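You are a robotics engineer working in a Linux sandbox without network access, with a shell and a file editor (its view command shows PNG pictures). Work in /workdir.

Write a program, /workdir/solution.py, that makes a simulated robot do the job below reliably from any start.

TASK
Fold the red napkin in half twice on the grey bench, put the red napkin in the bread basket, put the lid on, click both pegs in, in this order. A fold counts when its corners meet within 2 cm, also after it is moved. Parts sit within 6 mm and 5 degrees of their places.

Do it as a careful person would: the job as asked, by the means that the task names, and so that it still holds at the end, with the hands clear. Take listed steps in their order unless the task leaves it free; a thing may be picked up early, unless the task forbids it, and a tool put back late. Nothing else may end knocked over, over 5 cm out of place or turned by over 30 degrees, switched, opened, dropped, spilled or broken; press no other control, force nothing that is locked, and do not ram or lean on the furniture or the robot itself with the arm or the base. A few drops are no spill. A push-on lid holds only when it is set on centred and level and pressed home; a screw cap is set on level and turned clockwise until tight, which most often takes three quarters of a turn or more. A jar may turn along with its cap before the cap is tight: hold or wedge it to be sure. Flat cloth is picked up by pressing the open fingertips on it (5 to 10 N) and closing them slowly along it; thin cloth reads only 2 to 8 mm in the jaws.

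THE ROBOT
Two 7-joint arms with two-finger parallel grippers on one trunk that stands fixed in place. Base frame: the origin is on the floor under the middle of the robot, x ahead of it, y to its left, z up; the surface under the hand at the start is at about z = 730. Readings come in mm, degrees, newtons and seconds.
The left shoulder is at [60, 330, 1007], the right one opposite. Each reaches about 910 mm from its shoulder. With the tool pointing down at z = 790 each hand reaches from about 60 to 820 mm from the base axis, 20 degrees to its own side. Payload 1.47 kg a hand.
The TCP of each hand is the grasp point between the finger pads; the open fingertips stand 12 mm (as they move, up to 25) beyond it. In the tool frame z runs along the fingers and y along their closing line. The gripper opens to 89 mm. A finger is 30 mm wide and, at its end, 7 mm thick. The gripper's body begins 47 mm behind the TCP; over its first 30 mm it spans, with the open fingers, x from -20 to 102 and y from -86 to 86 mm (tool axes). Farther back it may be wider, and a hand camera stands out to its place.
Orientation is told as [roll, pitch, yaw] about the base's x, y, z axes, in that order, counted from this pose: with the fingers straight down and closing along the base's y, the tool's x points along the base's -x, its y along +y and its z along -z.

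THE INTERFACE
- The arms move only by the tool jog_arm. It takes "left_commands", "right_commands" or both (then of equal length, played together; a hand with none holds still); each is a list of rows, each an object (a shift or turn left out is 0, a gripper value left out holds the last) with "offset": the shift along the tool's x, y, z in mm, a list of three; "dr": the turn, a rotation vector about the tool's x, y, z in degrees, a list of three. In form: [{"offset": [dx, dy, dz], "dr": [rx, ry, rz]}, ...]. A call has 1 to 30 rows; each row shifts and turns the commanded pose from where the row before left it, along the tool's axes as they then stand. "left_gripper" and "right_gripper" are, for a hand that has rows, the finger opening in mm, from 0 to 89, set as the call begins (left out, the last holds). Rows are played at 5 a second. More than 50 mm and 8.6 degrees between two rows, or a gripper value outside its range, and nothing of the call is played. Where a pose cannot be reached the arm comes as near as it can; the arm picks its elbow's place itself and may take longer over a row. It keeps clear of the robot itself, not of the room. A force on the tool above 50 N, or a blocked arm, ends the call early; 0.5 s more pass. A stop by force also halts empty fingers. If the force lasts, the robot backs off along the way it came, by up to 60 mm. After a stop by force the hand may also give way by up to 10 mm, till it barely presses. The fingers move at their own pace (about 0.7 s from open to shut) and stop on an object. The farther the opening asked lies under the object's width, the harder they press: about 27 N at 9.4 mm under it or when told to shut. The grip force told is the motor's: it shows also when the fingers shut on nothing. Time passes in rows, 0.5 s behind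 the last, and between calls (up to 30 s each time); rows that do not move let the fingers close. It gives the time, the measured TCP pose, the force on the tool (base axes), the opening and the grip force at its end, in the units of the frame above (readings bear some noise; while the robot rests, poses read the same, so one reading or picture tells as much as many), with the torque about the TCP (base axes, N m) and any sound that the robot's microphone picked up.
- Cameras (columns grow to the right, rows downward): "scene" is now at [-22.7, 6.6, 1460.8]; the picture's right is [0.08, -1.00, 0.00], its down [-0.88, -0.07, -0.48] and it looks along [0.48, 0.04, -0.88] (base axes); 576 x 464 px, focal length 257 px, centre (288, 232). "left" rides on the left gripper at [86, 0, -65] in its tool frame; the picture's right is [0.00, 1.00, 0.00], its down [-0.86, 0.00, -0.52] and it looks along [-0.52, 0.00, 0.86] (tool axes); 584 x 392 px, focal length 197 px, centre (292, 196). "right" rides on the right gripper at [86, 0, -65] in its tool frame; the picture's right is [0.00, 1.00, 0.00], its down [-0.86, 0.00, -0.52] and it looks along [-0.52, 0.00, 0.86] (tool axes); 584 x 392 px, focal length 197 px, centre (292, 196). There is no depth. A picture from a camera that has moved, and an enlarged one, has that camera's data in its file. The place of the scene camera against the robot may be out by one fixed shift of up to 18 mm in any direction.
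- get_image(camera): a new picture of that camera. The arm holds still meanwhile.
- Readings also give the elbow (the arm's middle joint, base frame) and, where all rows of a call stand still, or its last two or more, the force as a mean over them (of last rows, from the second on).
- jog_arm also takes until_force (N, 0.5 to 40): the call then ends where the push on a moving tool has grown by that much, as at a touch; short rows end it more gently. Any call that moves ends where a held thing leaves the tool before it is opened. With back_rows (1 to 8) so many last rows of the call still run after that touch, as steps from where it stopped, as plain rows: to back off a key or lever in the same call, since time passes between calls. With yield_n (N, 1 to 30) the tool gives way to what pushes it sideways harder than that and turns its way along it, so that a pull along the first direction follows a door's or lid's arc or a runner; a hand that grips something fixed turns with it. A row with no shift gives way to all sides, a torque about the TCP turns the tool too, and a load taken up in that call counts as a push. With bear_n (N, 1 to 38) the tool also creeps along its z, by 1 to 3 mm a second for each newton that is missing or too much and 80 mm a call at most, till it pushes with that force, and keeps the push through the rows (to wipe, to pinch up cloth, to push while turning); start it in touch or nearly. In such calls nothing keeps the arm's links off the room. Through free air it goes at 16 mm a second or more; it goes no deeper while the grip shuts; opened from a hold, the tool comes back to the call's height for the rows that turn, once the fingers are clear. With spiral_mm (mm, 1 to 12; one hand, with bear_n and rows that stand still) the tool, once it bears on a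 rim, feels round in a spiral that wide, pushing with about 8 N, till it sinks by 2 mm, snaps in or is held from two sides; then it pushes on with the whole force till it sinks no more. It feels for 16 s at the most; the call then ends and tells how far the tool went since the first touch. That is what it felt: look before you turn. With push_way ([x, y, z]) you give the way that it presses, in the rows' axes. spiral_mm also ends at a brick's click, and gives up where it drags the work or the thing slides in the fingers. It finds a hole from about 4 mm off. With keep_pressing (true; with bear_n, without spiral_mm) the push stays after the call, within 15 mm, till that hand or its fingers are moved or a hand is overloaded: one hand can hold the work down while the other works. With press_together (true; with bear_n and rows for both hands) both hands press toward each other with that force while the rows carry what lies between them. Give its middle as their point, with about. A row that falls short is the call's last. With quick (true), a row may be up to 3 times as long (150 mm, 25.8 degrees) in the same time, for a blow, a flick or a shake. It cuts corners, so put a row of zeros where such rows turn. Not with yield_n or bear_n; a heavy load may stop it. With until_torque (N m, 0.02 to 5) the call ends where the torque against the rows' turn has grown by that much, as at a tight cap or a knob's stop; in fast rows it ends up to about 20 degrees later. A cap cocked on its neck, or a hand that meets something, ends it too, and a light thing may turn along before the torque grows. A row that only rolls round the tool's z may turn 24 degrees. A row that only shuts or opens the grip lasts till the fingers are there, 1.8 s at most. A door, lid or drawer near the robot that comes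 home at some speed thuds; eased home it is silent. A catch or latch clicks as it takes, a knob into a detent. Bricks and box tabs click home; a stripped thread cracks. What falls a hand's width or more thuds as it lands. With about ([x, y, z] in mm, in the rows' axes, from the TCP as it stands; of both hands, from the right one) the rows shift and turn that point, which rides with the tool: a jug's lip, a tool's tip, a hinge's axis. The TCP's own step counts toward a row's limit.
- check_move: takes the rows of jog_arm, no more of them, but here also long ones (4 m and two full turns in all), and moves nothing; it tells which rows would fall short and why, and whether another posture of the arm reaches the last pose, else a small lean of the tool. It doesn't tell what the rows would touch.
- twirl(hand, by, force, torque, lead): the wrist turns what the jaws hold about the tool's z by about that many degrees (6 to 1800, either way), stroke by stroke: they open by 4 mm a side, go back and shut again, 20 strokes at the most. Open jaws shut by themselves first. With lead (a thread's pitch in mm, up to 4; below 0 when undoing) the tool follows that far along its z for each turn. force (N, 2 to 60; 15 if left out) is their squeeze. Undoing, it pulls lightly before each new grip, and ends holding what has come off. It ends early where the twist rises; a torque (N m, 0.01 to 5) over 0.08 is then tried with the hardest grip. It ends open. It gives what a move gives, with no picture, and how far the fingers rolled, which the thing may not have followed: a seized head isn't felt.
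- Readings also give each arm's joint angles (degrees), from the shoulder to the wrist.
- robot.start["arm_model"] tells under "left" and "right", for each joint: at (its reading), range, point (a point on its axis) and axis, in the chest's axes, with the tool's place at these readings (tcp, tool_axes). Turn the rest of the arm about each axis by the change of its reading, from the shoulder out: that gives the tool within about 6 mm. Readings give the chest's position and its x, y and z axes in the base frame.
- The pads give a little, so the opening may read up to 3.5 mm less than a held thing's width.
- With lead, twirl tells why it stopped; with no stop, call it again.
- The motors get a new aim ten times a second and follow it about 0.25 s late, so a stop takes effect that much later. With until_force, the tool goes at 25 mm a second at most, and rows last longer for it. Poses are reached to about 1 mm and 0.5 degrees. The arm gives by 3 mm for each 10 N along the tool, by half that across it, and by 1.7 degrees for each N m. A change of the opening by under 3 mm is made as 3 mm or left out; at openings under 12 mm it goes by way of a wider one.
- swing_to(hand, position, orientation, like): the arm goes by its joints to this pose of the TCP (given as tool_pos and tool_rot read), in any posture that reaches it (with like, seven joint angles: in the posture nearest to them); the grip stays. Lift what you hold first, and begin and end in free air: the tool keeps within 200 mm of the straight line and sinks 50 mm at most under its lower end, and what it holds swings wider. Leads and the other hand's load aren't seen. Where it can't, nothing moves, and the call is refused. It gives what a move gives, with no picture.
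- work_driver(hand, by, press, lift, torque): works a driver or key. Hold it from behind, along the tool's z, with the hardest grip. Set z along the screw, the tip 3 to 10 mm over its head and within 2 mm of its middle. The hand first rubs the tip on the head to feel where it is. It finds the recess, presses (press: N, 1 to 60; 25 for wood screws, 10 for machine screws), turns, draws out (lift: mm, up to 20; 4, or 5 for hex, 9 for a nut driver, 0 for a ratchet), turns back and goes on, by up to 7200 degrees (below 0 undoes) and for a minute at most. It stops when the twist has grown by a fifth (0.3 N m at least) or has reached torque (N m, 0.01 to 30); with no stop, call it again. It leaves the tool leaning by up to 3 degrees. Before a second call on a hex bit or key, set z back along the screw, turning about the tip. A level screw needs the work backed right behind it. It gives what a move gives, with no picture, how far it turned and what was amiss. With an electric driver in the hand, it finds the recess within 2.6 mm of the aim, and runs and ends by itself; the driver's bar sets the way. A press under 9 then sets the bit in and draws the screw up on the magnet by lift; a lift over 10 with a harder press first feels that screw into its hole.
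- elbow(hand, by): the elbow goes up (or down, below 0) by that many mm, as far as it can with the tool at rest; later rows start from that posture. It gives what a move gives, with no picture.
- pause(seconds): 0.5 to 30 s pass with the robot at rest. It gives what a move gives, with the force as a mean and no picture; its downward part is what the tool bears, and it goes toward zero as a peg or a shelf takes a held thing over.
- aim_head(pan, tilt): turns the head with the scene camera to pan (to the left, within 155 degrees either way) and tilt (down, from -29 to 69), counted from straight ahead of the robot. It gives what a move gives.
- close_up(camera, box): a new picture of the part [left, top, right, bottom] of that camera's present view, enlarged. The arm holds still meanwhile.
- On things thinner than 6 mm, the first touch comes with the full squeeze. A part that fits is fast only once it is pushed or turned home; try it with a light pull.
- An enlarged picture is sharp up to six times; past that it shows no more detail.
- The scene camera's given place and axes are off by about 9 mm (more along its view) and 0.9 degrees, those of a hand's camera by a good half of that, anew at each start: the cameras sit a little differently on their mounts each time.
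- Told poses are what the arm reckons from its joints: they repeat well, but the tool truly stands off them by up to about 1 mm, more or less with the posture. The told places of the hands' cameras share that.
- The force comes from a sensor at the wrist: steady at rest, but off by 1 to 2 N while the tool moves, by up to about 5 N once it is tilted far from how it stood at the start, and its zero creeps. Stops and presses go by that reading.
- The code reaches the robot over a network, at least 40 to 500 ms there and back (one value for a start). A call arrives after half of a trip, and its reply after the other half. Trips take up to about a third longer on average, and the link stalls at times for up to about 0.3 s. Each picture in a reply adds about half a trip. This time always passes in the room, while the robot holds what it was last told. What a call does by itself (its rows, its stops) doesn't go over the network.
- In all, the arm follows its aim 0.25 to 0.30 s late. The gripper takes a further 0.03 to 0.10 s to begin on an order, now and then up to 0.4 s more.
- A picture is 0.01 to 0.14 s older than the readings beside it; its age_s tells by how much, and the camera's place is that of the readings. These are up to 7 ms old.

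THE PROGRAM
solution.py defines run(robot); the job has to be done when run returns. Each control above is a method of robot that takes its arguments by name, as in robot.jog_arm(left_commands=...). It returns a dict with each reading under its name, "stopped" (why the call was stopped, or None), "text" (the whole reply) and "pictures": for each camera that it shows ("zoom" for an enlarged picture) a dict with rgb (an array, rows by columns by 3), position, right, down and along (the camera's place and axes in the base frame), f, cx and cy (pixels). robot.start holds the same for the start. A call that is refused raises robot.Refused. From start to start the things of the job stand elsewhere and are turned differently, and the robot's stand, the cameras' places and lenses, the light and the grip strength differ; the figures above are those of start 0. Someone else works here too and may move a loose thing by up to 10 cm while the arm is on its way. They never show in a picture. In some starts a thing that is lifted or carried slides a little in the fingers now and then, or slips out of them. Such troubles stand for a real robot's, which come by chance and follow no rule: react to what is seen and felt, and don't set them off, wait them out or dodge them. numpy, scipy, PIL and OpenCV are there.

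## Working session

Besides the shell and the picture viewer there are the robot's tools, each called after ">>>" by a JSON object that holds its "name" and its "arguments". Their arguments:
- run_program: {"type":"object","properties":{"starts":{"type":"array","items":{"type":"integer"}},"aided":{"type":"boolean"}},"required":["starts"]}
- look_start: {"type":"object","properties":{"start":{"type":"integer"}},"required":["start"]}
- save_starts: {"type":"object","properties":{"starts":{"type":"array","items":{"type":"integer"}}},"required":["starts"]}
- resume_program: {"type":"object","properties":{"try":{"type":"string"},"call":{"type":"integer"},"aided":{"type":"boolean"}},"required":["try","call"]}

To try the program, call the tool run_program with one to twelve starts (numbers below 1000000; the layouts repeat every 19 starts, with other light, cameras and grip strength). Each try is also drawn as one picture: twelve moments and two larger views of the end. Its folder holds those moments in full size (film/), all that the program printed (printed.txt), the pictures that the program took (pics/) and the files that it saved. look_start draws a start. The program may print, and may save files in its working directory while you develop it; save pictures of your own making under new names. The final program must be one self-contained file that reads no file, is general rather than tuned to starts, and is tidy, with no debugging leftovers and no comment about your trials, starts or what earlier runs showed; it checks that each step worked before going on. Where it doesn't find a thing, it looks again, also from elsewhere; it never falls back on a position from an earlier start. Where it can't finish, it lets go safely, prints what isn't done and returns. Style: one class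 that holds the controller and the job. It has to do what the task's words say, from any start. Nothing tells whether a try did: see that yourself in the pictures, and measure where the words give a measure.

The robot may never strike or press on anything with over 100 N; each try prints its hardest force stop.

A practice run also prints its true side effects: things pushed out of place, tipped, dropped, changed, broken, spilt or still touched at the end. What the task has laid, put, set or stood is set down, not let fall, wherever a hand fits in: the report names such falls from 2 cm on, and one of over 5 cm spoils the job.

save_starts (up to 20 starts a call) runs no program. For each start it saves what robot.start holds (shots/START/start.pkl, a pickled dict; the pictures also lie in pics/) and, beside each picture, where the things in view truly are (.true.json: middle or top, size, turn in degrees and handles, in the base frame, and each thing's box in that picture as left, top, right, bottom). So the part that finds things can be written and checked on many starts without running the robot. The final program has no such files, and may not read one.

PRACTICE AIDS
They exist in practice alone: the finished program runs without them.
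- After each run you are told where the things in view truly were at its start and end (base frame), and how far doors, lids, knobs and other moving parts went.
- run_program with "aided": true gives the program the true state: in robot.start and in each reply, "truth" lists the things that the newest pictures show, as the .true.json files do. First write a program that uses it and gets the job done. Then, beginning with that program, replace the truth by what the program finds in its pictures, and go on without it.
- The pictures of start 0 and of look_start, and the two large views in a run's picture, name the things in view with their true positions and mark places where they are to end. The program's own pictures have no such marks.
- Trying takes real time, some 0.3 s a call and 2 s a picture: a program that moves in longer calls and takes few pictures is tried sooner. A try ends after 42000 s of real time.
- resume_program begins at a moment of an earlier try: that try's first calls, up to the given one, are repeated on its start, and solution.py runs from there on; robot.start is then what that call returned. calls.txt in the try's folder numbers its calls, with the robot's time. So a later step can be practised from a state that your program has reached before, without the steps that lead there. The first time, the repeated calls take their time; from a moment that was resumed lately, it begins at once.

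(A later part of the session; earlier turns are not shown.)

```bash
cd /workdir; ls; wc -l src/*.py; cat src/a_geometry.py src/a_hand.py
```

```text
build.sh
dev
lay.py
lg.sh
mont.py
pics
res.sh
runs
shots
show.sh
sl.sh
solution.py
src
src_v1
src_v10
src_v2
src_v3
src_v4
src_v5
src_v6
src_v7
src_v8
src_v9
start0
view
   219 src/a_geometry.py
    79 src/a_hand.py
   137 src/b_things.py
   248 src/c_cloth.py
   342 src/d_control.py
   278 src/e_rigid.py
   416 src/f_cloth.py
   134 src/g_job.py
  1853 total
"""Fold the napkin twice, lay it in the bread basket, put the lid on and click both pegs in."""
from types import SimpleNamespace

import cv2
import numpy as np
from scipy import ndimage, spatial
from scipy.optimize import least_squares
from scipy.spatial.transform import Rotation

# The robot (mm). Hand poses are those of the tip of the closed fingers.
HANDS = ('left', 'right')
SIDE = {'left': 1, 'right': -1}
SHOULDER = {'left': np.array([60., 330, 1007]), 'right': np.array([60., -330, 1007])}
TIP = 25.
ARM_REACH, ARM_SPAN, WRIST_BACK, WRIST_ASIDE = 634., 405., 272., 76.
TOOL_DOWN = np.diag([-1., 1, -1])
CAMERA_PLACE = np.array([86.4, 0, -89.7])
CAMERA_AXES = np.array([[0, -.8562, -.5166], [1, 0, 0], [0, -.5166, .8562]])
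CAMERA_TILT = 31.1
PAD_HALF, PAD_SHORT = 15., 13.
BEND = .45
FREE_ROWS = 0.15
UP = np.array([0., 0, 1])

# The bench and the things on it (mm).
BENCH_Z, BENCH_DEPTH, BENCH_HALF = 730., 600., 640.
SILL_OUT, SILL_LOW = 32., 905.
HOLE_OUT, BASKET_HOLE, LID_HOLE, BASKET_INNER = 145., 4.5, 6.7, 110.
BLOCK_TOP, TAB_TOP, KNOB_MIDDLE, RACK_TOP = 34., 5., 44., 25.
PEG_RADIUS, PEG_LENGTH, PEG_TOP = 10.5, 46., 66.5
KNOB_GRIP, PIN_GRIP, HEAD_GRIP = 34., 19., 14.
NAPKIN, CHECK, STRIPE = 340., 34., 6.
FIRST_FOLD, RIDGE, GUIDE, DRAW, RIDGE_GAP, SCOOP, STACK = 60., 47., 22., 22., 128., 33., 2.3


# ---------------------------------------------------------------- geometry

def vec(*parts):
    return np.array(parts, float)


def norm(v):
    return float(np.linalg.norm(v))


def unit(v):
    return np.asarray(v, float) / max(norm(v), 1e-9)


def at(p, height=0.):
    """The point that lies so high over the bench at p."""
    return vec(p[0], p[1], BENCH_Z + height)


def heading(degrees):
    return vec(np.cos(np.radians(degrees)), np.sin(np.radians(degrees)), 0)


def bearing(v):
    return float(np.degrees(np.arctan2(v[1], v[0])))


def across(v):
    return vec(-v[1], v[0], 0)


def wrap(degrees, period=360.):
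    return (degrees + period / 2) % period - period / 2


def spin(degrees):
    """The matrix of a rotation vector given in degrees."""
    return Rotation.from_rotvec(np.radians(degrees)).as_matrix()


def tool_axes(yaw, lean=(0, 0, 0)):
    """Tool axes for a yaw and a lean; the lean is the way, in degrees, that the fingers point."""
    return spin(-across(lean)) @ spin(UP * yaw) @ TOOL_DOWN


def yaw_and_lean(axes):
    z = axes[:, 2]
    lean = unit(vec(z[0], z[1], 0)) * np.degrees(np.arccos(np.clip(-z[2], -1, 1)))
    return bearing(-(spin(across(lean)) @ axes)[:, 0]), lean


def tip_rise(opening):
    """How far the fingertips draw back as the jaws open."""
    return 55 * (1 - np.sqrt(1 - (max(opening / 2 - 8.5, 0) / 55) ** 2))


# ---------------------------------------------------------------- pictures

def make_view(picture, mount=None):
    """A picture with its camera, corrected by the mount error (shift and turn, camera axes)."""
    axes = np.column_stack([picture[k] for k in ('right', 'down', 'along')]).astype(float)
    place = np.array(picture['position'], float)
    if mount is not None:
        place, axes = place + axes @ mount[:3], axes @ spin(mount[3:])
    return SimpleNamespace(rgb=np.asarray(picture['rgb']), place=place, axes=axes, f=picture['f'],
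                           centre=vec(picture['cx'], picture['cy']))


def project(view, points):
    d = (np.asarray(points, float) - view.place) @ view.axes
    return view.centre + view.f * d[..., :2] / np.maximum(d[..., 2:], 1e-6)


def lift_to(view, point, height):
    """Where the sight line through a point meets the level so high over the bench."""
    ray = np.asarray(point, float) - view.place
    return view.place + ray * (BENCH_Z + height - view.place[2]) / ray[..., 2:]


def meeting_point(views, points):
    """Where the sight lines of some views, each through its point, come nearest to each other."""
    rays = [unit(point - view.place) for view, point in zip(views, points)]
    planes = [np.eye(3) - np.outer(ray, ray) for ray in rays]
    return np.linalg.solve(sum(planes), sum(plane @ view.place for plane, view in zip(planes, views)))


def make_grid(centre, half, step):
    """A map of the bench: rows run along x, columns along y."""
    half = np.broadcast_to(half, 2)
    x, y = (centre[k] + np.arange(-half[k], half[k] + step / 2, step) for k in (0, 1))
    return SimpleNamespace(origin=vec(x[0], y[0]), step=step, shape=(len(x), len(y)),
                           xy=np.stack(np.meshgrid(x, y, indexing='ij'), -1))


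def cells(grid, points):
    """Row and column of points on a map."""
    return (np.asarray(points, float)[..., :2] - grid.origin) / grid.step


def sample(grid, image, points, order=1):
    return ndimage.map_coordinates(image, np.moveaxis(cells(grid, points), -1, 0), order=order, mode='nearest')


def top_view(view, grid, height=0.):
    """The picture laid on a level, and the part of that map that it shows clear of the fingers."""
    z = np.broadcast_to(BENCH_Z + np.asarray(height, float), grid.shape)
    uv = project(view, np.dstack([grid.xy, z]))
    rows, columns = view.rgb.shape[:2]
    seen = ((uv[..., 0] > 1) & (uv[..., 0] < columns - 1) & (uv[..., 1] > 1)
            & (uv[..., 1] < min(rows - 1, view.centre[1] + FREE_ROWS * view.f)))
    uv = np.clip(uv - .5, -9, 9999).astype(np.float32)
    return cv2.remap(view.rgb, uv[..., 0], uv[..., 1], cv2.INTER_LINEAR).astype(np.float32), seen


def disc(radius):
    size = 2 * max(int(round(radius)), 1) + 1
    return cv2.getStructuringElement(cv2.MORPH_ELLIPSE, (size, size))


def morph(mask, operation, radius):
    return cv2.morphologyEx(mask.astype(np.uint8), operation, disc(radius)) > 0


def blobs(mask):
    """The connected parts of a mask, largest first."""
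    labels, count = ndimage.label(mask)
    sizes = np.bincount(labels.ravel())[1:]
    return [labels == k + 1 for k in np.argsort(-sizes)[:min(count, 25)]]


def pad_edges(opening):
    """The far edge and the end of each finger pad, with a point on the pad (camera axes)."""
    edges = []
    for y in (-opening / 2, opening / 2):
        middle = (0, y, -PAD_SHORT - 20)
        edges.append([(-PAD_HALF, y, -PAD_SHORT - 5), (-PAD_HALF, y, -PAD_SHORT - 36), middle])
        edges.append([(4 - PAD_HALF, y, -PAD_SHORT), (PAD_HALF - 4, y, -PAD_SHORT), middle])
    return (np.array(edges) - CAMERA_PLACE) @ CAMERA_AXES


def trace_edge(grey, start, end, inside):
    """Points of the straight outline of a dark pad that runs near the line from start to end."""
    normal = across(unit(end - start))[:2]
    normal *= -np.sign(normal @ (inside - start))
    along, offsets = np.linspace(0, 1, 41), np.arange(-60, 60.1, .5)
    points = start + along[:, None, None] * (end - start) + offsets[None, :, None] * normal
    profile = ndimage.map_coordinates(grey, [points[..., 1] - .5, points[..., 0] - .5], order=1, mode='nearest')
    slope = np.gradient(profile, axis=1)
    plain = np.roll(ndimage.maximum_filter1d(abs(slope), 24, axis=1), 22, axis=1) < 1.5
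    votes = np.clip(slope / (profile + 12), 0, .03) * plain
    best, track = -1, None
    for slant in range(-20, 21):
        shifts = np.round((along - .5) * slant).astype(int)
        score = ndimage.gaussian_filter(np.mean([np.roll(v, -s) for v, s in zip(votes, shifts)], 0), 1.)[16:-16]
        if score.max() > best:
            best, track = score.max(), 16 + score.argmax() + shifts
    found = []
    for row, guess in enumerate(track):
        k = guess - 4 + slope[row, guess - 4:guess + 5].argmax()
        before, peak, after = slope[row, k - 1:k + 2]
        if peak > max(.5, before, after):
            found.append(points[row, k] + normal * .25 * (before - after) / (before - 2 * peak + after))
    return np.reshape(found, (-1, 2))


def fit_mount(view, opening):
    """The error of a hand camera's mount from the open fingers in its picture, and the fit's miss in pixels."""
    def pixels(points, mount):
        d = (points - mount[:3]) @ spin(mount[3:])
        return view.centre + view.f * d[..., :2] / d[..., 2:]

    def misses(mount):
        lines = pixels(edges, mount)
        parts = [(found - a) @ across(unit(b - a))[:2] for (a, b, _), found in zip(lines, traced)]
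        return np.concatenate(parts + [mount[:3] * .07, mount[3:] * .7])

    edges = pad_edges(opening)
    grey = ndimage.gaussian_filter(view.rgb.mean(2), 1.)
    mount = np.zeros(6)
    for _ in range(3):
        traced = [trace_edge(grey, *line) for line in pixels(edges, mount)]
        traced = [found if len(found) >= 20 else found[:0] for found in traced]
        mount = least_squares(misses, mount, loss='soft_l1', f_scale=.3).x
    return mount, float(np.percentile(abs(misses(mount)[:-6]), 70)) if all(map(len, traced)) else np.inf


# ---------------------------------------------------------------- the hand's shape and reach

def make_pose(tip, yaw, lean=(0, 0, 0)):
    return SimpleNamespace(tip=vec(*tip), yaw=float(yaw), lean=vec(*lean), axes=tool_axes(yaw, lean))


def shifted(pose, shift):
    return make_pose(pose.tip + shift, pose.yaw, pose.lean)


def between(a, b, share):
    return make_pose(a.tip + share * (b.tip - a.tip), a.yaw + share * (b.yaw - a.yaw), a.lean + share * (b.lean - a.lean))


def outward(hand, point):
    return unit(at(point) - at(SHOULDER[hand]))


def hand_for(point):
    return 'left' if point[1] > -70 else 'right'


def wrist_yaw(hand, point, yaw):
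    """The same yaw, counted the way that the wrist can roll to it, and its distance from mid range."""
    middle = bearing(outward(hand, point)) + 180
    return middle + wrap(yaw - middle), abs(wrap(yaw - middle))


def overreach(hand, pose):
    """How far beyond the arm's reach a pose lies (below 0: within)."""
    z, arm = pose.axes[:, 2], pose.tip - SHOULDER[hand]
    return norm(arm - WRIST_BACK * z - WRIST_ASIDE * unit(arm - z * (arm @ z))) - ARM_REACH


def cramp(hand, pose):
    """By how much a pose lies too near to the shoulder (below 0: not)."""
    return -overreach(hand, pose) - ARM_SPAN


def lean_apart(gap):
    """By how many degrees two hands lean away from each other when their tips are so near."""
    return float(np.clip(.25 * (185 - gap), 0, 20))


def fingertips(pose, opening):
    """The corners of both fingertips."""
    corners = [(x, side * y, -tip_rise(opening)) for x in (-PAD_HALF, PAD_HALF) for side in (-1, 1)
               for y in (opening / 2, opening / 2 + 7)]
    return pose.tip + np.array(corners) @ pose.axes.T


def skimming(pose, opening, gap):
    """The pose raised till its lowest fingertip is so far over the level of its tip."""
    return shifted(pose, UP * (gap + pose.tip[2] - fingertips(pose, opening)[:, 2].min()))


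def hull(pose, opening):
    """Points on the outside of a hand; the first eight are the fingertips."""
    links = [(x, side * (52 + .39 * opening) * share, z) for x in (-12, 12) for side in (-1, 1)
             for z, share in ((-45, .66), (-70, 1))]
    palm = [(x, y, z) for x in (-24, 34) for y in (-50, 50) for z in range(-72, -180, -25)]
    camera = [(x, y, z) for x, z in ((85, -88), (111, -110), (98, -126)) for y in (-16, 16)]
    box = [(-56, y, z) for y in (-19, 19) for z in (-105, -126, -147)]
    wrist = [(*((56 if z == -190 else 40) * heading(a)[:2]), z) for a in range(0, 360, 45) for z in range(-190, -330, -22)]
    return np.vstack([fingertips(pose, opening), pose.tip + np.array(links + palm + camera + box + wrist) @ pose.axes.T])


def box_distance(points, centre, yaw, half, rounding=0.):
    """The distance of points from a box that lies on the bench (below 0: inside)."""
    d = (np.asarray(points, float)[..., :2] - centre[:2]) @ np.column_stack([heading(yaw), heading(yaw + 90)])[:2]
    q = abs(d) - vec(*half) + rounding
    return np.linalg.norm(np.maximum(q, 0), axis=-1) + np.minimum(q.max(-1), 0) - rounding


def weave_distance(points, thing):
    return np.minimum(box_distance(points, thing.centre, thing.yaw, (thing.half, thing.half), 35),
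                      box_distance(points, thing.centre, thing.yaw, (HOLE_OUT + 14, 17)))
```

```bash
cd /workdir; cat src/b_things.py src/d_control.py
```

```text
# ---------------------------------------------------------------- finding the rigid things

def colours(image, seen):
    """Masks of the job's materials on a map, judged against the grey of the bench."""
    smooth = cv2.GaussianBlur(image, (0, 0), .8)
    light = smooth.max(2)
    plain = cv2.morphologyEx(light, cv2.MORPH_GRADIENT, disc(4)) < .2 * light
    grey = smooth[seen & plain & (smooth.min(2) > .75 * light) & (light > 35)]
    tint = np.median(grey / grey.mean(1, keepdims=True), 0) if len(grey) > 200 else np.ones(3)
    r, g, b = np.moveaxis(smooth / tint, -1, 0)
    strength, hue = (r - b) / (r + g + b + 15), (g - b) / np.maximum(r - b, 1)
    return SimpleNamespace(
        strength=strength, hue=hue, red=r, redness=(r - g) / (r + g + 10),
        napkin=seen & (strength > .09) & (hue < .16),
        peg=seen & (strength > .2) & (hue > .17) & (hue < .33),
        wood=seen & (strength > .09) & (hue > .29) & (hue < .49),
        straw=seen & (strength > .055) & (hue >= .49))


def find_wall(views):
    """The x at which the bench ends at the brighter wall."""
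    grid = make_grid((880, 0), (240, 560), 2.)
    rises = []
    for view in views:
        image, seen = top_view(view, grid)
        light = np.log(image.mean(2) + 10)
        light[~seen] = np.nan
        rise = light[3:] - light[:-3]
        rises.append(np.where(np.isfinite(rise).sum(1) > 60, np.nanmedian(np.c_[rise, np.zeros(len(rise))], 1), 0))
    rise = np.mean(rises, 0)
    if rise.max() < .08:
        return None
    first = int(np.argmax(rise > min(.6 * rise.max(), .15)))
    return float(grid.origin[0] + grid.step * (first + rise[first:first + 4].argmax() + 1.5))


def find_weave(view, grid):
    """Middle and turn (by quarters) of the big woven squares that a picture shows."""
    image, seen = top_view(view, grid, 35.)
    straw = ndimage.gaussian_filter(colours(image, seen).straw.astype(float), 5 / grid.step) > .3
    found = []
    for blob in blobs(morph(ndimage.binary_fill_holes(straw), cv2.MORPH_OPEN, 30 / grid.step)):
        if blob.sum() * grid.step ** 2 > 170 ** 2:
            middle, sides, turn = cv2.minAreaRect(grid.xy[blob].astype(np.float32))
            found.append(SimpleNamespace(centre=at(middle), yaw=turn, whole=min(sides) > 225))
    return found


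def find_holes(view, near, height, radius, reach):
    """Round holes in wood within reach of a point, at a known height, as (score, point), best first."""
    grid = make_grid(near, reach, .7)
    image, seen = top_view(view, grid, height)
    look = colours(image, seen)
    wood = morph(look.wood, cv2.MORPH_OPEN, 2).astype(np.float32)
    span = np.arange(-int((radius + 6) / grid.step), int((radius + 6) / grid.step) + 1) * grid.step
    distance = np.hypot(*np.meshgrid(span, span))

    def ring(values, inner, outer):
        weight = np.clip(np.minimum(distance - inner, outer - distance) / grid.step + .5, 0, 1)
        return cv2.filter2D(values.astype(np.float32), -1, (weight / weight.sum()).astype(np.float32))

    red = np.log(look.red + 8)
    step = ring(red, radius, radius + 1.8) - ring(red, radius - 1.8, radius)
    score = ndimage.gaussian_filter(step, .7) * (ring(wood, radius + 1.5, radius + 5) > .55)
    peaks = np.argwhere((score == ndimage.maximum_filter(score, 21)) & (score > .1))
    found = []
    for i, j in peaks:
        patch = np.maximum(score[max(i - 2, 0):i + 3, max(j - 2, 0):j + 3] - .75 * score[i, j], 0)
        middle = vec(max(i - 2, 0), max(j - 2, 0)) + ndimage.center_of_mass(patch)
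        found.append((float(score[i, j]), at(grid.origin + middle * grid.step, height)))
    return sorted(found, key=lambda hole: -hole[0])


def find_hole_pair(view, near, height, radius):
    """Middle and turn of the two peg holes of the lid or the basket."""
    holes = find_holes(view, near, height, radius, HOLE_OUT + 60)[:8]
    pairs = [(min(s, t), p, q) for k, (s, p) in enumerate(holes) for t, q in holes[:k]
             if abs(norm(p - q) - 2 * HOLE_OUT) < 4.5 and norm((p + q)[:2] / 2 - near[:2]) < 70]
    if not pairs:
        return None
    _, p, q = max(pairs, key=lambda pair: pair[0])
    return SimpleNamespace(centre=at((p + q) / 2), yaw=bearing(p - q), holes=[p, q])


def find_knob(view, near, reach):
    """The middle of the lid's knob, if it shows within reach of a point."""
    grid = make_grid(near, reach + 110, 1.5)
    image, seen = top_view(view, grid, KNOB_MIDDLE)
    look = colours(image, seen)
    weave = ndimage.gaussian_filter((look.straw | ~seen).astype(float), 5 / grid.step) > .3
    inner = ndimage.distance_transform_edt(ndimage.binary_fill_holes(weave)) * grid.step > 60
    knobs = blobs(morph(look.wood & inner & (np.linalg.norm(grid.xy - near[:2], axis=-1) < reach), cv2.MORPH_OPEN, 7 / grid.step))
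    return at(grid.xy[knobs[0]].mean(0), KNOB_MIDDLE) if knobs else None


def find_racks(view, grid, weaves):
    """Middle and turn of whatever, beside the lid and the basket, looks like the pale wooden peg rack."""
    look = colours(*top_view(view, grid, RACK_TOP))
    straw = ndimage.binary_fill_holes(look.straw & (look.strength > .08))
    for weave in weaves:
        straw &= weave_distance(grid.xy, weave) > 3
    racks = []
    for blob in blobs(morph(straw, cv2.MORPH_OPEN, 8 / grid.step)):
        middle, (length, width), turn = cv2.minAreaRect(grid.xy[blob].astype(np.float32))
        if 75 < max(length, width) < 125 and 20 < min(length, width) < 55:
            racks.append(SimpleNamespace(centre=at(middle), yaw=turn + 90 * (width > length)))
    return racks


def find_napkin(view, grid):
    """Points of the napkin, wherever it lies."""
    red = morph(colours(*top_view(view, grid, 10.)).napkin, cv2.MORPH_CLOSE, 6 / grid.step)
    parts = blobs(morph(red, cv2.MORPH_OPEN, 5 / grid.step))
    return grid.xy[parts[0]][::5] if parts else np.zeros((0, 2))


def find_pegs(view, grid):
    """The lying pegs on a map: middle, way from head to pin, and whether all of the peg shows."""
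    look = colours(*top_view(view, grid, PEG_RADIUS))
    rim = (look.strength > .13) & (look.hue > .15) & (look.hue < .36)
    pegs = []
    for head in blobs(morph(look.peg, cv2.MORPH_OPEN, 4 / grid.step)):
        if not 130 < head.sum() * grid.step ** 2 < 1300:
            continue
        middle = grid.xy[head].mean(0)
        labels, _ = ndimage.label(head | (rim & (np.linalg.norm(grid.xy - middle, axis=-1) < 40)))
        points = grid.xy[labels == labels[head][0]]
        way = np.linalg.eigh(np.cov(points.T))[1][:, 1]
        along = (points - points.mean(0)) @ way
        way, along = (way, along) if np.mean(along ** 3) > 0 else (-way, -along)
        low, high = np.percentile(along, [.5, 99.8])
        whole = abs(high - low - PEG_LENGTH) < 7
        centre = points.mean(0) + way * (low + high) / 2 if whole else middle
        pegs.append(SimpleNamespace(centre=at(centre, PEG_RADIUS), way=vec(*way, 0), whole=whole))
    return pegs


class Job:
    """The controller and the job. A step that goes wrong raises RuntimeError and is tried again."""

    def __init__(self, robot):
        self.robot = robot
        self.state = dict(robot.start)
        self.mount = {}
        self.wall = None
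        self.lid = self.basket = self.rack = None
        self.pegs = []
        self.heap = self.lane = np.zeros((0, 2))
        self.zone = self.entry = self.way = self.last = self.stripe = self.peg_home = None
        self.seats = []
        self.folds = self.passes = self.area = self.redone = self.flips = self.mishaps = 0
        self.stowed = self.peg_ready = self.snapped = False
        self.lost = True
        self.taken = {}
        self.chance = np.random.default_rng(0)

    # ------------------------------------------------------------ moving

    def pose(self, hand):
        axes = Rotation.from_euler('xyz', self.state[hand + '_tool_rot'], degrees=True).as_matrix() @ TOOL_DOWN
        tip = vec(*self.state[hand + '_tool_pos']) + TIP * axes[:, 2]
        yaw, lean = yaw_and_lean(axes)
        rolled = bearing(outward(hand, tip)) + 180 + SIDE[hand] * self.state[hand + '_joint angles'][6]
        return make_pose(tip, rolled + wrap(yaw - rolled), lean)

    def opening(self, hand):
        return self.state[hand + '_opening']

    def holding(self, hand):
        return self.opening(hand) > 1 and self.state[hand + '_finger_force'] > 10

    def force(self, hand):
        return vec(*self.state[hand + '_ft_force'])

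    def wall_overlap(self, pose, opening):
        """How far a hand would stand in the safety margin of the wall and its sill (below 0: clear)."""
        if self.wall is None:
            return 0.
        points = hull(pose, opening)
        limit = np.clip(.35 * (SILL_LOW - points[:, 2]) - SILL_OUT - 10, -SILL_OUT - 10, -5)
        return float(np.max(points[:, 0] - self.wall - limit))

    def aim(self, hand, tip, yaw, opening=0, uneven=40.):
        """A pose at tip that leans as little as reach and wall allow, and at most by uneven toward one finger."""
        pose, closing = make_pose(tip, wrist_yaw(hand, tip, yaw)[0]), heading(yaw + 90)
        for _ in range(60):
            if overreach(hand, pose) > 0:
                lean = pose.lean + outward(hand, tip)
            elif self.wall_overlap(pose, opening) > 0:
                lean = pose.lean + vec(1, 0, 0)
            elif cramp(hand, pose) > 0 and norm(pose.lean) < 20:
                lean = pose.lean - outward(hand, tip)
            else:
                break
            lean -= closing * (lean @ closing - np.clip(lean @ closing, -uneven, uneven))
            pose = make_pose(tip, pose.yaw, lean * min(1, 40 / max(norm(lean), 1)))
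        return pose

    def strain(self, hand, pose, opening, but=()):
        """What speaks against a pose: 0 if it is upright, in easy reach and clear of everything."""
        points = hull(pose, opening)
        low = points[points[:, 2] < BENCH_Z + 62]
        room = self.clearance(low, but).min() if len(low) else 99
        roll = wrist_yaw(hand, pose.tip, pose.yaw)[1]
        beyond = max(overreach(hand, pose), self.wall_overlap(pose, opening), BENCH_Z + 6 - points[8:, 2].min())
        return (.5 * norm(pose.lean) + 6 * max(0, 6 - room) + max(0, roll - 150) + .5 * max(0, cramp(hand, pose) - 20)
                + 100 * (roll > 170) + 100 * (beyond > 3))

    def hover(self, hand, pose, height, opening):
        """A pose over the given one, drawn toward the robot as far as reach and wall ask."""
        pose = shifted(pose, UP * height)
        while overreach(hand, pose) > 0:
            pose = shifted(pose, -3 * outward(hand, pose.tip))
        return shifted(pose, vec(-max(0, self.wall_overlap(pose, opening)), 0, 0))

    def jog(self, rows, grip=None, limit=False, **options):
        """Play rows for one or both hands. Gives the reason of a stop; one by overload counts as a fault, unless limit."""
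        arguments = {hand + '_commands': hand_rows for hand, hand_rows in rows.items()}
        for hand in rows if grip is not None else ():
            arguments[hand + '_gripper'] = float(grip[hand] if isinstance(grip, dict) else grip)
            if arguments[hand + '_gripper'] > self.opening(hand):
                self.taken.pop(hand, None)
        self.state.update(self.robot.jog_arm(**arguments, **options))
        stopped = self.state['stopped'] or ''
        self.snapped |= any(line.startswith('heard') and 'snap' in line for line in self.state['text'].splitlines())
        if not limit and ('blocked' in stopped or 'passed its limit' in stopped):
            raise RuntimeError(stopped)
        return stopped

    def hold(self, hands, rows=1, grip=None, **options):
        """Stand still, while the fingers move or the hands bear down."""
        return self.jog({hand: [{'offset': [0, 0, 0]}] * rows for hand in hands}, grip, **options)

    def track(self, start, end, count, opening):
        """So many steps from pose to pose, which give way to the wall."""
        poses = [between(start, end, k / count) for k in range(count + 1)]
        overlaps = [self.wall_overlap(pose, opening) for pose in poses]
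        return [shifted(pose, vec(min(0, max(0, overlaps[0], overlaps[-1]) - overlap), 0, 0)) for pose, overlap in zip(poses, overlaps)]

    def move(self, ways, step=45., grip=None, settle=0, **options):
        """Take one or both hands through their poses together. Gives the reason of a stop, if any."""
        ways = {hand: [self.pose(hand)] + (way if isinstance(way, list) else [way]) for hand, way in ways.items()}
        rows = {hand: [] for hand in ways}
        for leg in range(len(next(iter(ways.values()))) - 1):
            ends = {hand: way[leg:leg + 2] for hand, way in ways.items()}
            count = 1 + int(max(max(norm(b.tip - a.tip) / step, np.hypot(b.yaw - a.yaw, norm(b.lean - a.lean)) / 8)
                                for a, b in ends.values()))
            while True:
                tracks = {hand: self.track(a, b, count, self.opening(hand)) for hand, (a, b) in ends.items()}
                if all(norm(q.tip - p.tip) < 45.5 for poses in tracks.values() for p, q in zip(poses, poses[1:])):
                    break
                count += 1
            for hand, poses in tracks.items():
                for p, q in zip(poses, poses[1:]):
                    shift = q.tip - p.tip - TIP * (q.axes[:, 2] - p.axes[:, 2])
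                    turn = Rotation.from_matrix(p.axes.T @ q.axes).as_rotvec()
                    rows[hand].append({'offset': (p.axes.T @ shift).tolist(), 'dr': np.degrees(turn).tolist()})
        rows = {hand: hand_rows + [{'offset': [0, 0, 0]}] * settle for hand, hand_rows in rows.items()}
        for first in range(0, len(next(iter(rows.values()))), 30):
            stopped = self.jog({hand: hand_rows[first:first + 30] for hand, hand_rows in rows.items()}, grip, **options)
            if stopped:
                return stopped
        return ''

    def go(self, ways, step=45., grip=None, settle=0, within=8.):
        """Move, and make sure that the hands arrive."""
        goals = {hand: way[-1] if isinstance(way, list) else way for hand, way in ways.items()}
        for _ in range(3):
            stopped = self.move(ways, step, grip, settle)
            if not stopped and all(norm(self.pose(hand).tip - goal.tip) < within for hand, goal in goals.items()):
                return
            if any(hand in self.taken and self.opening(hand) < .6 for hand in goals):
                raise RuntimeError('something slipped out of a hand')
            ways = self.remaining(ways) if stopped else goals
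        raise RuntimeError('a hand does not get to its place')

    def remaining(self, ways):
        """What is left of the ways after a stop."""
        hand, way = next(iter(ways.items()))
        if not isinstance(way, list):
            return ways
        tip = self.pose(hand).tip
        detours = [norm(tip - a.tip) + norm(b.tip - tip) - norm(b.tip - a.tip) for a, b in zip(way, way[1:])]
        passed = next((k + 1 for k, detour in enumerate(detours) if detour < 2), 0)
        return {hand: way[passed:] for hand, way in ways.items()}

    def route(self, hand, goal, opening, height=110.):
        """The way up from the bench, across, and down to a pose."""
        start = self.pose(hand)
        return [self.hover(hand, pose, max(0, BENCH_Z + height - pose.tip[2]), opening) for pose in (start, goal)] + [goal]

    def travel(self, goals, grip=None, height=110., settle=0):
        """Bring hands to their poses over the things on the bench."""
        widest = {hand: max(self.opening(hand), (grip[hand] if isinstance(grip, dict) else grip) or 0) for hand in goals}
        self.go({hand: self.route(hand, goal, widest[hand], height) for hand, goal in goals.items()}, grip=grip, settle=settle)

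    def rest_pose(self, hand):
        return make_pose((400, SIDE[hand] * 440, 1010), 180 + SIDE[hand] * 90)

    def rest(self, *hands):
        """Bring hands out of the way, each to its own side."""
        goals = {hand: self.rest_pose(hand) for hand in hands}
        goals = {hand: goal for hand, goal in goals.items() if norm(self.pose(hand).tip - goal.tip) > 20}
        if goals:
            self.travel(goals)

    def make_room(self, hand, point):
        """Send the other hand away if it stands near where this one is to work."""
        other = HANDS[hand == 'left']
        if SIDE[hand] * (min(point[1], self.pose(hand).tip[1], key=lambda y: SIDE[hand] * y) - self.pose(other).tip[1]) < 330:
            self.rest(other)

    def straighten(self, hand):
        """Give an arm its plain elbow-up posture, high over the bench."""
        now = self.pose(hand)
        place = vec(380, SIDE[hand] * 330, 1080)
        self.go({hand: [make_pose((min(now.tip[0], 450), now.tip[1], max(now.tip[2], 1000)), now.yaw, now.lean),
                        make_pose(place, now.yaw)]}, within=40.)
        self.state.update(self.robot.swing_to(hand=hand, position=(place + UP * TIP).tolist(),
                                              orientation=[0, 0, 180 + SIDE[hand] * 20], like=[5, -10, 0, 120, 0, 70, 0]))

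    def ease_arms(self):
        """Straighten an arm whose joints have wandered far from the plain posture."""
        for hand in HANDS:
            joints = self.state[hand + '_joint angles']
            if max(abs(joints[k]) for k in (0, 2, 4)) > 70 or joints[5] < 0:
                self.make_room(hand, vec(380, SIDE[hand] * 330, 0))
                self.straighten(hand)

    # ------------------------------------------------------------ looking

    def picture(self, hand, centre=None, half=None):
        """A picture by a hand's camera; with centre and half, enlarged to that part of the bench."""
        if centre is None:
            return make_view(self.robot.get_image(camera=hand)['pictures'][hand], self.mount[hand])
        pose, lens = self.pose(hand), self.lens[hand]
        camera = SimpleNamespace(place=pose.tip + pose.axes @ CAMERA_PLACE, axes=pose.axes @ CAMERA_AXES, f=lens.f, centre=lens.centre)
        uv = project(camera, [centre + half * heading(a) for a in range(0, 360, 30)])
        size = vec(*lens.rgb.shape[1::-1])
        low, high = np.clip(uv.min(0), 0, size), np.clip(uv.max(0), 0, size)
        span = size * np.clip(((high - low) / size).max(), 1 / 6, 1)
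        low = np.clip((low + high - span) / 2, 0, size - span)
        reply = self.robot.close_up(camera=hand, box=[int(round(v)) for v in (*low, *(low + span))])
        return make_view(reply['pictures']['zoom'], self.mount[hand])

    def viewpoint(self, hand, centre, distance, yaw=None, pitch=13.):
        """A pose that has the camera so far over centre, or as near to that as is safe."""
        yaw = 180 + SIDE[hand] * 90 if yaw is None else yaw
        for back in range(0, 200, 8):
            lean = vec(.15 * min(back, 110), 0, 0) - heading(yaw) * pitch
            tip = centre + vec(-back, 0, distance) - tool_axes(yaw, lean) @ CAMERA_PLACE
            pose = make_pose(tip, wrist_yaw(hand, tip, yaw)[0], lean)
            if max(overreach(hand, pose), self.wall_overlap(pose, 89)) <= 0:
                break
        return self.hover(hand, pose, 0, 89)

    def look(self, hand, centre, half, distance, yaw=None, pitch=13., grip=None):
        goal = self.viewpoint(hand, centre, distance, yaw, pitch)
        self.make_room(hand, goal.tip)
        self.travel({hand: goal}, grip, settle=2)
        return self.picture(hand, centre, half)

    def calibrate(self):
        """Find how each hand camera truly sits, from the open fingers in its picture."""
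        self.lens = {hand: make_view(self.robot.get_image(camera=hand)['pictures'][hand]) for hand in HANDS}
        if min(self.opening(hand) for hand in HANDS) < 88:
            self.hold(HANDS, 4, grip=89)
        for hand in HANDS:
            (u, v), f, fits = self.lens[hand].centre, self.lens[hand].f, []
            for _ in range(5):
                box = [int(u - .68 * f), int(v - .08 * f), int(u + .68 * f), int(v + .83 * f)]
                fits.append(fit_mount(make_view(self.robot.close_up(camera=hand, box=box)['pictures']['zoom']), self.opening(hand)))
                if fits[-1][1] < .3:
                    break
                self.go({hand: shifted(self.pose(hand), vec(-25, SIDE[hand] * 40, 10))}, settle=2)
            mount, miss = min(fits, key=lambda fit: fit[1])
            self.mount[hand] = mount if miss < .5 else np.zeros(6)

    def bench_grid(self, step=2.):
        return make_grid((self.wall - BENCH_DEPTH / 2, 0), (BENCH_DEPTH / 2 - 4, BENCH_HALF + 120), step)

    def survey(self, shift):
        """Map the bench from high above: wall, lid, basket, rack, pegs and napkin."""
        high = lambda hand, y: make_pose((440 + shift, y + shift, 1130), 180 + SIDE[hand] * 90)
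        self.travel({'left': high('left', 540), 'right': high('right', -400)}, settle=2)
        views = [self.picture(hand) for hand in HANDS]
        self.travel({'left': high('left', 130)}, settle=2)
        views.append(self.picture('left'))
        self.wall = self.wall or find_wall(views)
        if self.wall is None:
            raise RuntimeError('the far edge of the bench is not seen')
        grid = self.bench_grid()
        self.note_weaves(views, grid)
        racks = [(view, rack) for view in views for rack in find_racks(view, grid, (self.lid, self.basket))]
        if racks and not self.rack:
            self.rack = min(racks, key=lambda pair: norm(at(pair[0].place) - pair[1].centre))[1]
        self.pegs = []
        for view in views:
            self.note_pegs(view, grid, forget=False)
        self.heap = max((find_napkin(view, grid) for view in views), key=len)

    def note_weaves(self, views, grid):
        """Enter the lid and the basket in the map."""
        sightings = [(view, weave) for view in views for weave in find_weave(view, grid)]
        sightings.sort(key=lambda pair: (not pair[1].whole, norm(at(pair[0].place) - pair[1].centre)))
        found = {}
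        for view, weave in sightings:
            if all(norm(weave.centre - other.centre) > 150 for other in found.values()):
                weave.knob = find_knob(view, weave.centre, 150)
                found.setdefault('basket' if weave.knob is None else 'lid', weave)
        if 'lid' not in found or not ('basket' in found or self.basket):
            raise RuntimeError('the lid or the basket is not seen')
        if 'basket' in found:
            self.basket = SimpleNamespace(**vars(found['basket']), half=123., level=BLOCK_TOP, hole=BASKET_HOLE, holes=[])
        covered = norm(found['lid'].centre - self.basket.centre) < 150
        self.lid = SimpleNamespace(**vars(found['lid']), half=129., level=TAB_TOP + BLOCK_TOP * covered, hole=LID_HOLE, holes=[])
        if not covered:
            self.locate('right', self.basket)
            self.locate(hand_for(self.lid.centre), self.lid)

    def check_weaves(self, view, napkin):
        """Make sure that a picture of the napkin shows the lid and the basket only where the map has them."""
        grid = napkin.grid
        straw = colours(*top_view(view, grid, 30.)).straw & ~morph(napkin.mask, cv2.MORPH_DILATE, 15 / grid.step)
        straw = morph(ndimage.gaussian_filter(straw.astype(float), 5 / grid.step) > .3, cv2.MORPH_OPEN, 12 / grid.step)
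        if self.rack:
            straw &= box_distance(grid.xy, self.rack.centre, self.rack.yaw, (46, 17)) > 20
        stray = np.minimum(*(weave_distance(grid.xy[straw], thing) for thing in (self.lid, self.basket))) > 22
        if stray.sum() * grid.step ** 2 > 300:
            raise RuntimeError('the lid or the basket has been moved')

    def note_pegs(self, view, grid, forget=True):
        """Enter the pegs that a picture shows in the map, and strike out those that it shows to be gone."""
        found = [peg for peg in find_pegs(view, grid) if self.wall - BENCH_DEPTH < peg.centre[0] < self.wall
                 and all(norm(lift_to(view, peg.centre, PEG_TOP - 6) - at(hole, PEG_TOP - 6)) > 20 for hole in self.seats)]
        if forget:
            shown = ndimage.binary_erosion(top_view(view, grid)[1], iterations=int(12 / grid.step)).astype(float)
            self.pegs = [peg for peg in self.pegs if not sample(grid, shown, [peg.centre], 0)[0]]
        for peg in found:
            twins = [other for other in self.pegs if norm(other.centre - peg.centre) < 18]
            if peg.whole or not twins:
                self.pegs = [other for other in self.pegs if all(other is not twin for twin in twins)] + [peg]
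        return found

    def locate(self, hand, thing):
        """Measure the lid or the basket by its two holes. Gives whether they are seen."""
        for shift in ((0, 0, 0), (30, 0, 0), (-30, 30, 0)):
            view = self.look(hand, at(thing.centre + shift, thing.level), 195, 390)
            pair = find_hole_pair(view, thing.centre, thing.level, thing.hole)
            if pair:
                vars(thing).update(vars(pair))
                return True
            weaves = find_weave(self.picture(hand), make_grid(thing.centre, 300, 2.))
            if weaves:
                thing.centre = min((weave.centre for weave in weaves), key=lambda centre: norm(centre - thing.centre))
        return False

    def clearance(self, points, but=()):
        """The distance of points from the things on the bench."""
        distances = [weave_distance(points, thing) for thing in (self.lid, self.basket) if all(thing is not b for b in but)]
        distances += [box_distance(points, peg.centre, bearing(peg.way), (PEG_LENGTH / 2, PEG_RADIUS), 5)
                      for peg in self.pegs if all(peg is not b for b in but)]
        if self.rack:
            distances.append(box_distance(points, self.rack.centre, self.rack.yaw, (46, 17)))
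        return np.min(distances, 0)

    def free_spot(self, hands, room, cost, but=(), edge=None, back=110.):
        """The cheapest place within easy reach that has so much room around it, or None."""
        xy = self.bench_grid(5.).xy.reshape(-1, 2)
        fits = (self.clearance(xy, but) > room) & (xy[:, 0] > self.wall - BENCH_DEPTH + (edge or room))
        fits &= (xy[:, 0] < self.wall - back) & (abs(xy[:, 1]) < BENCH_HALF - (edge or room) * .6)
        for hand in hands:
            fits &= abs(np.linalg.norm(xy - SHOULDER[hand][:2], axis=1) - 450) < 225
        for taken in (self.heap, self.lane):
            if len(taken):
                fits[fits] = spatial.cKDTree(taken).query(xy[fits])[0] > room
        return at(xy[fits][np.argmin(cost(xy[fits]))]) if fits.any() else None
```

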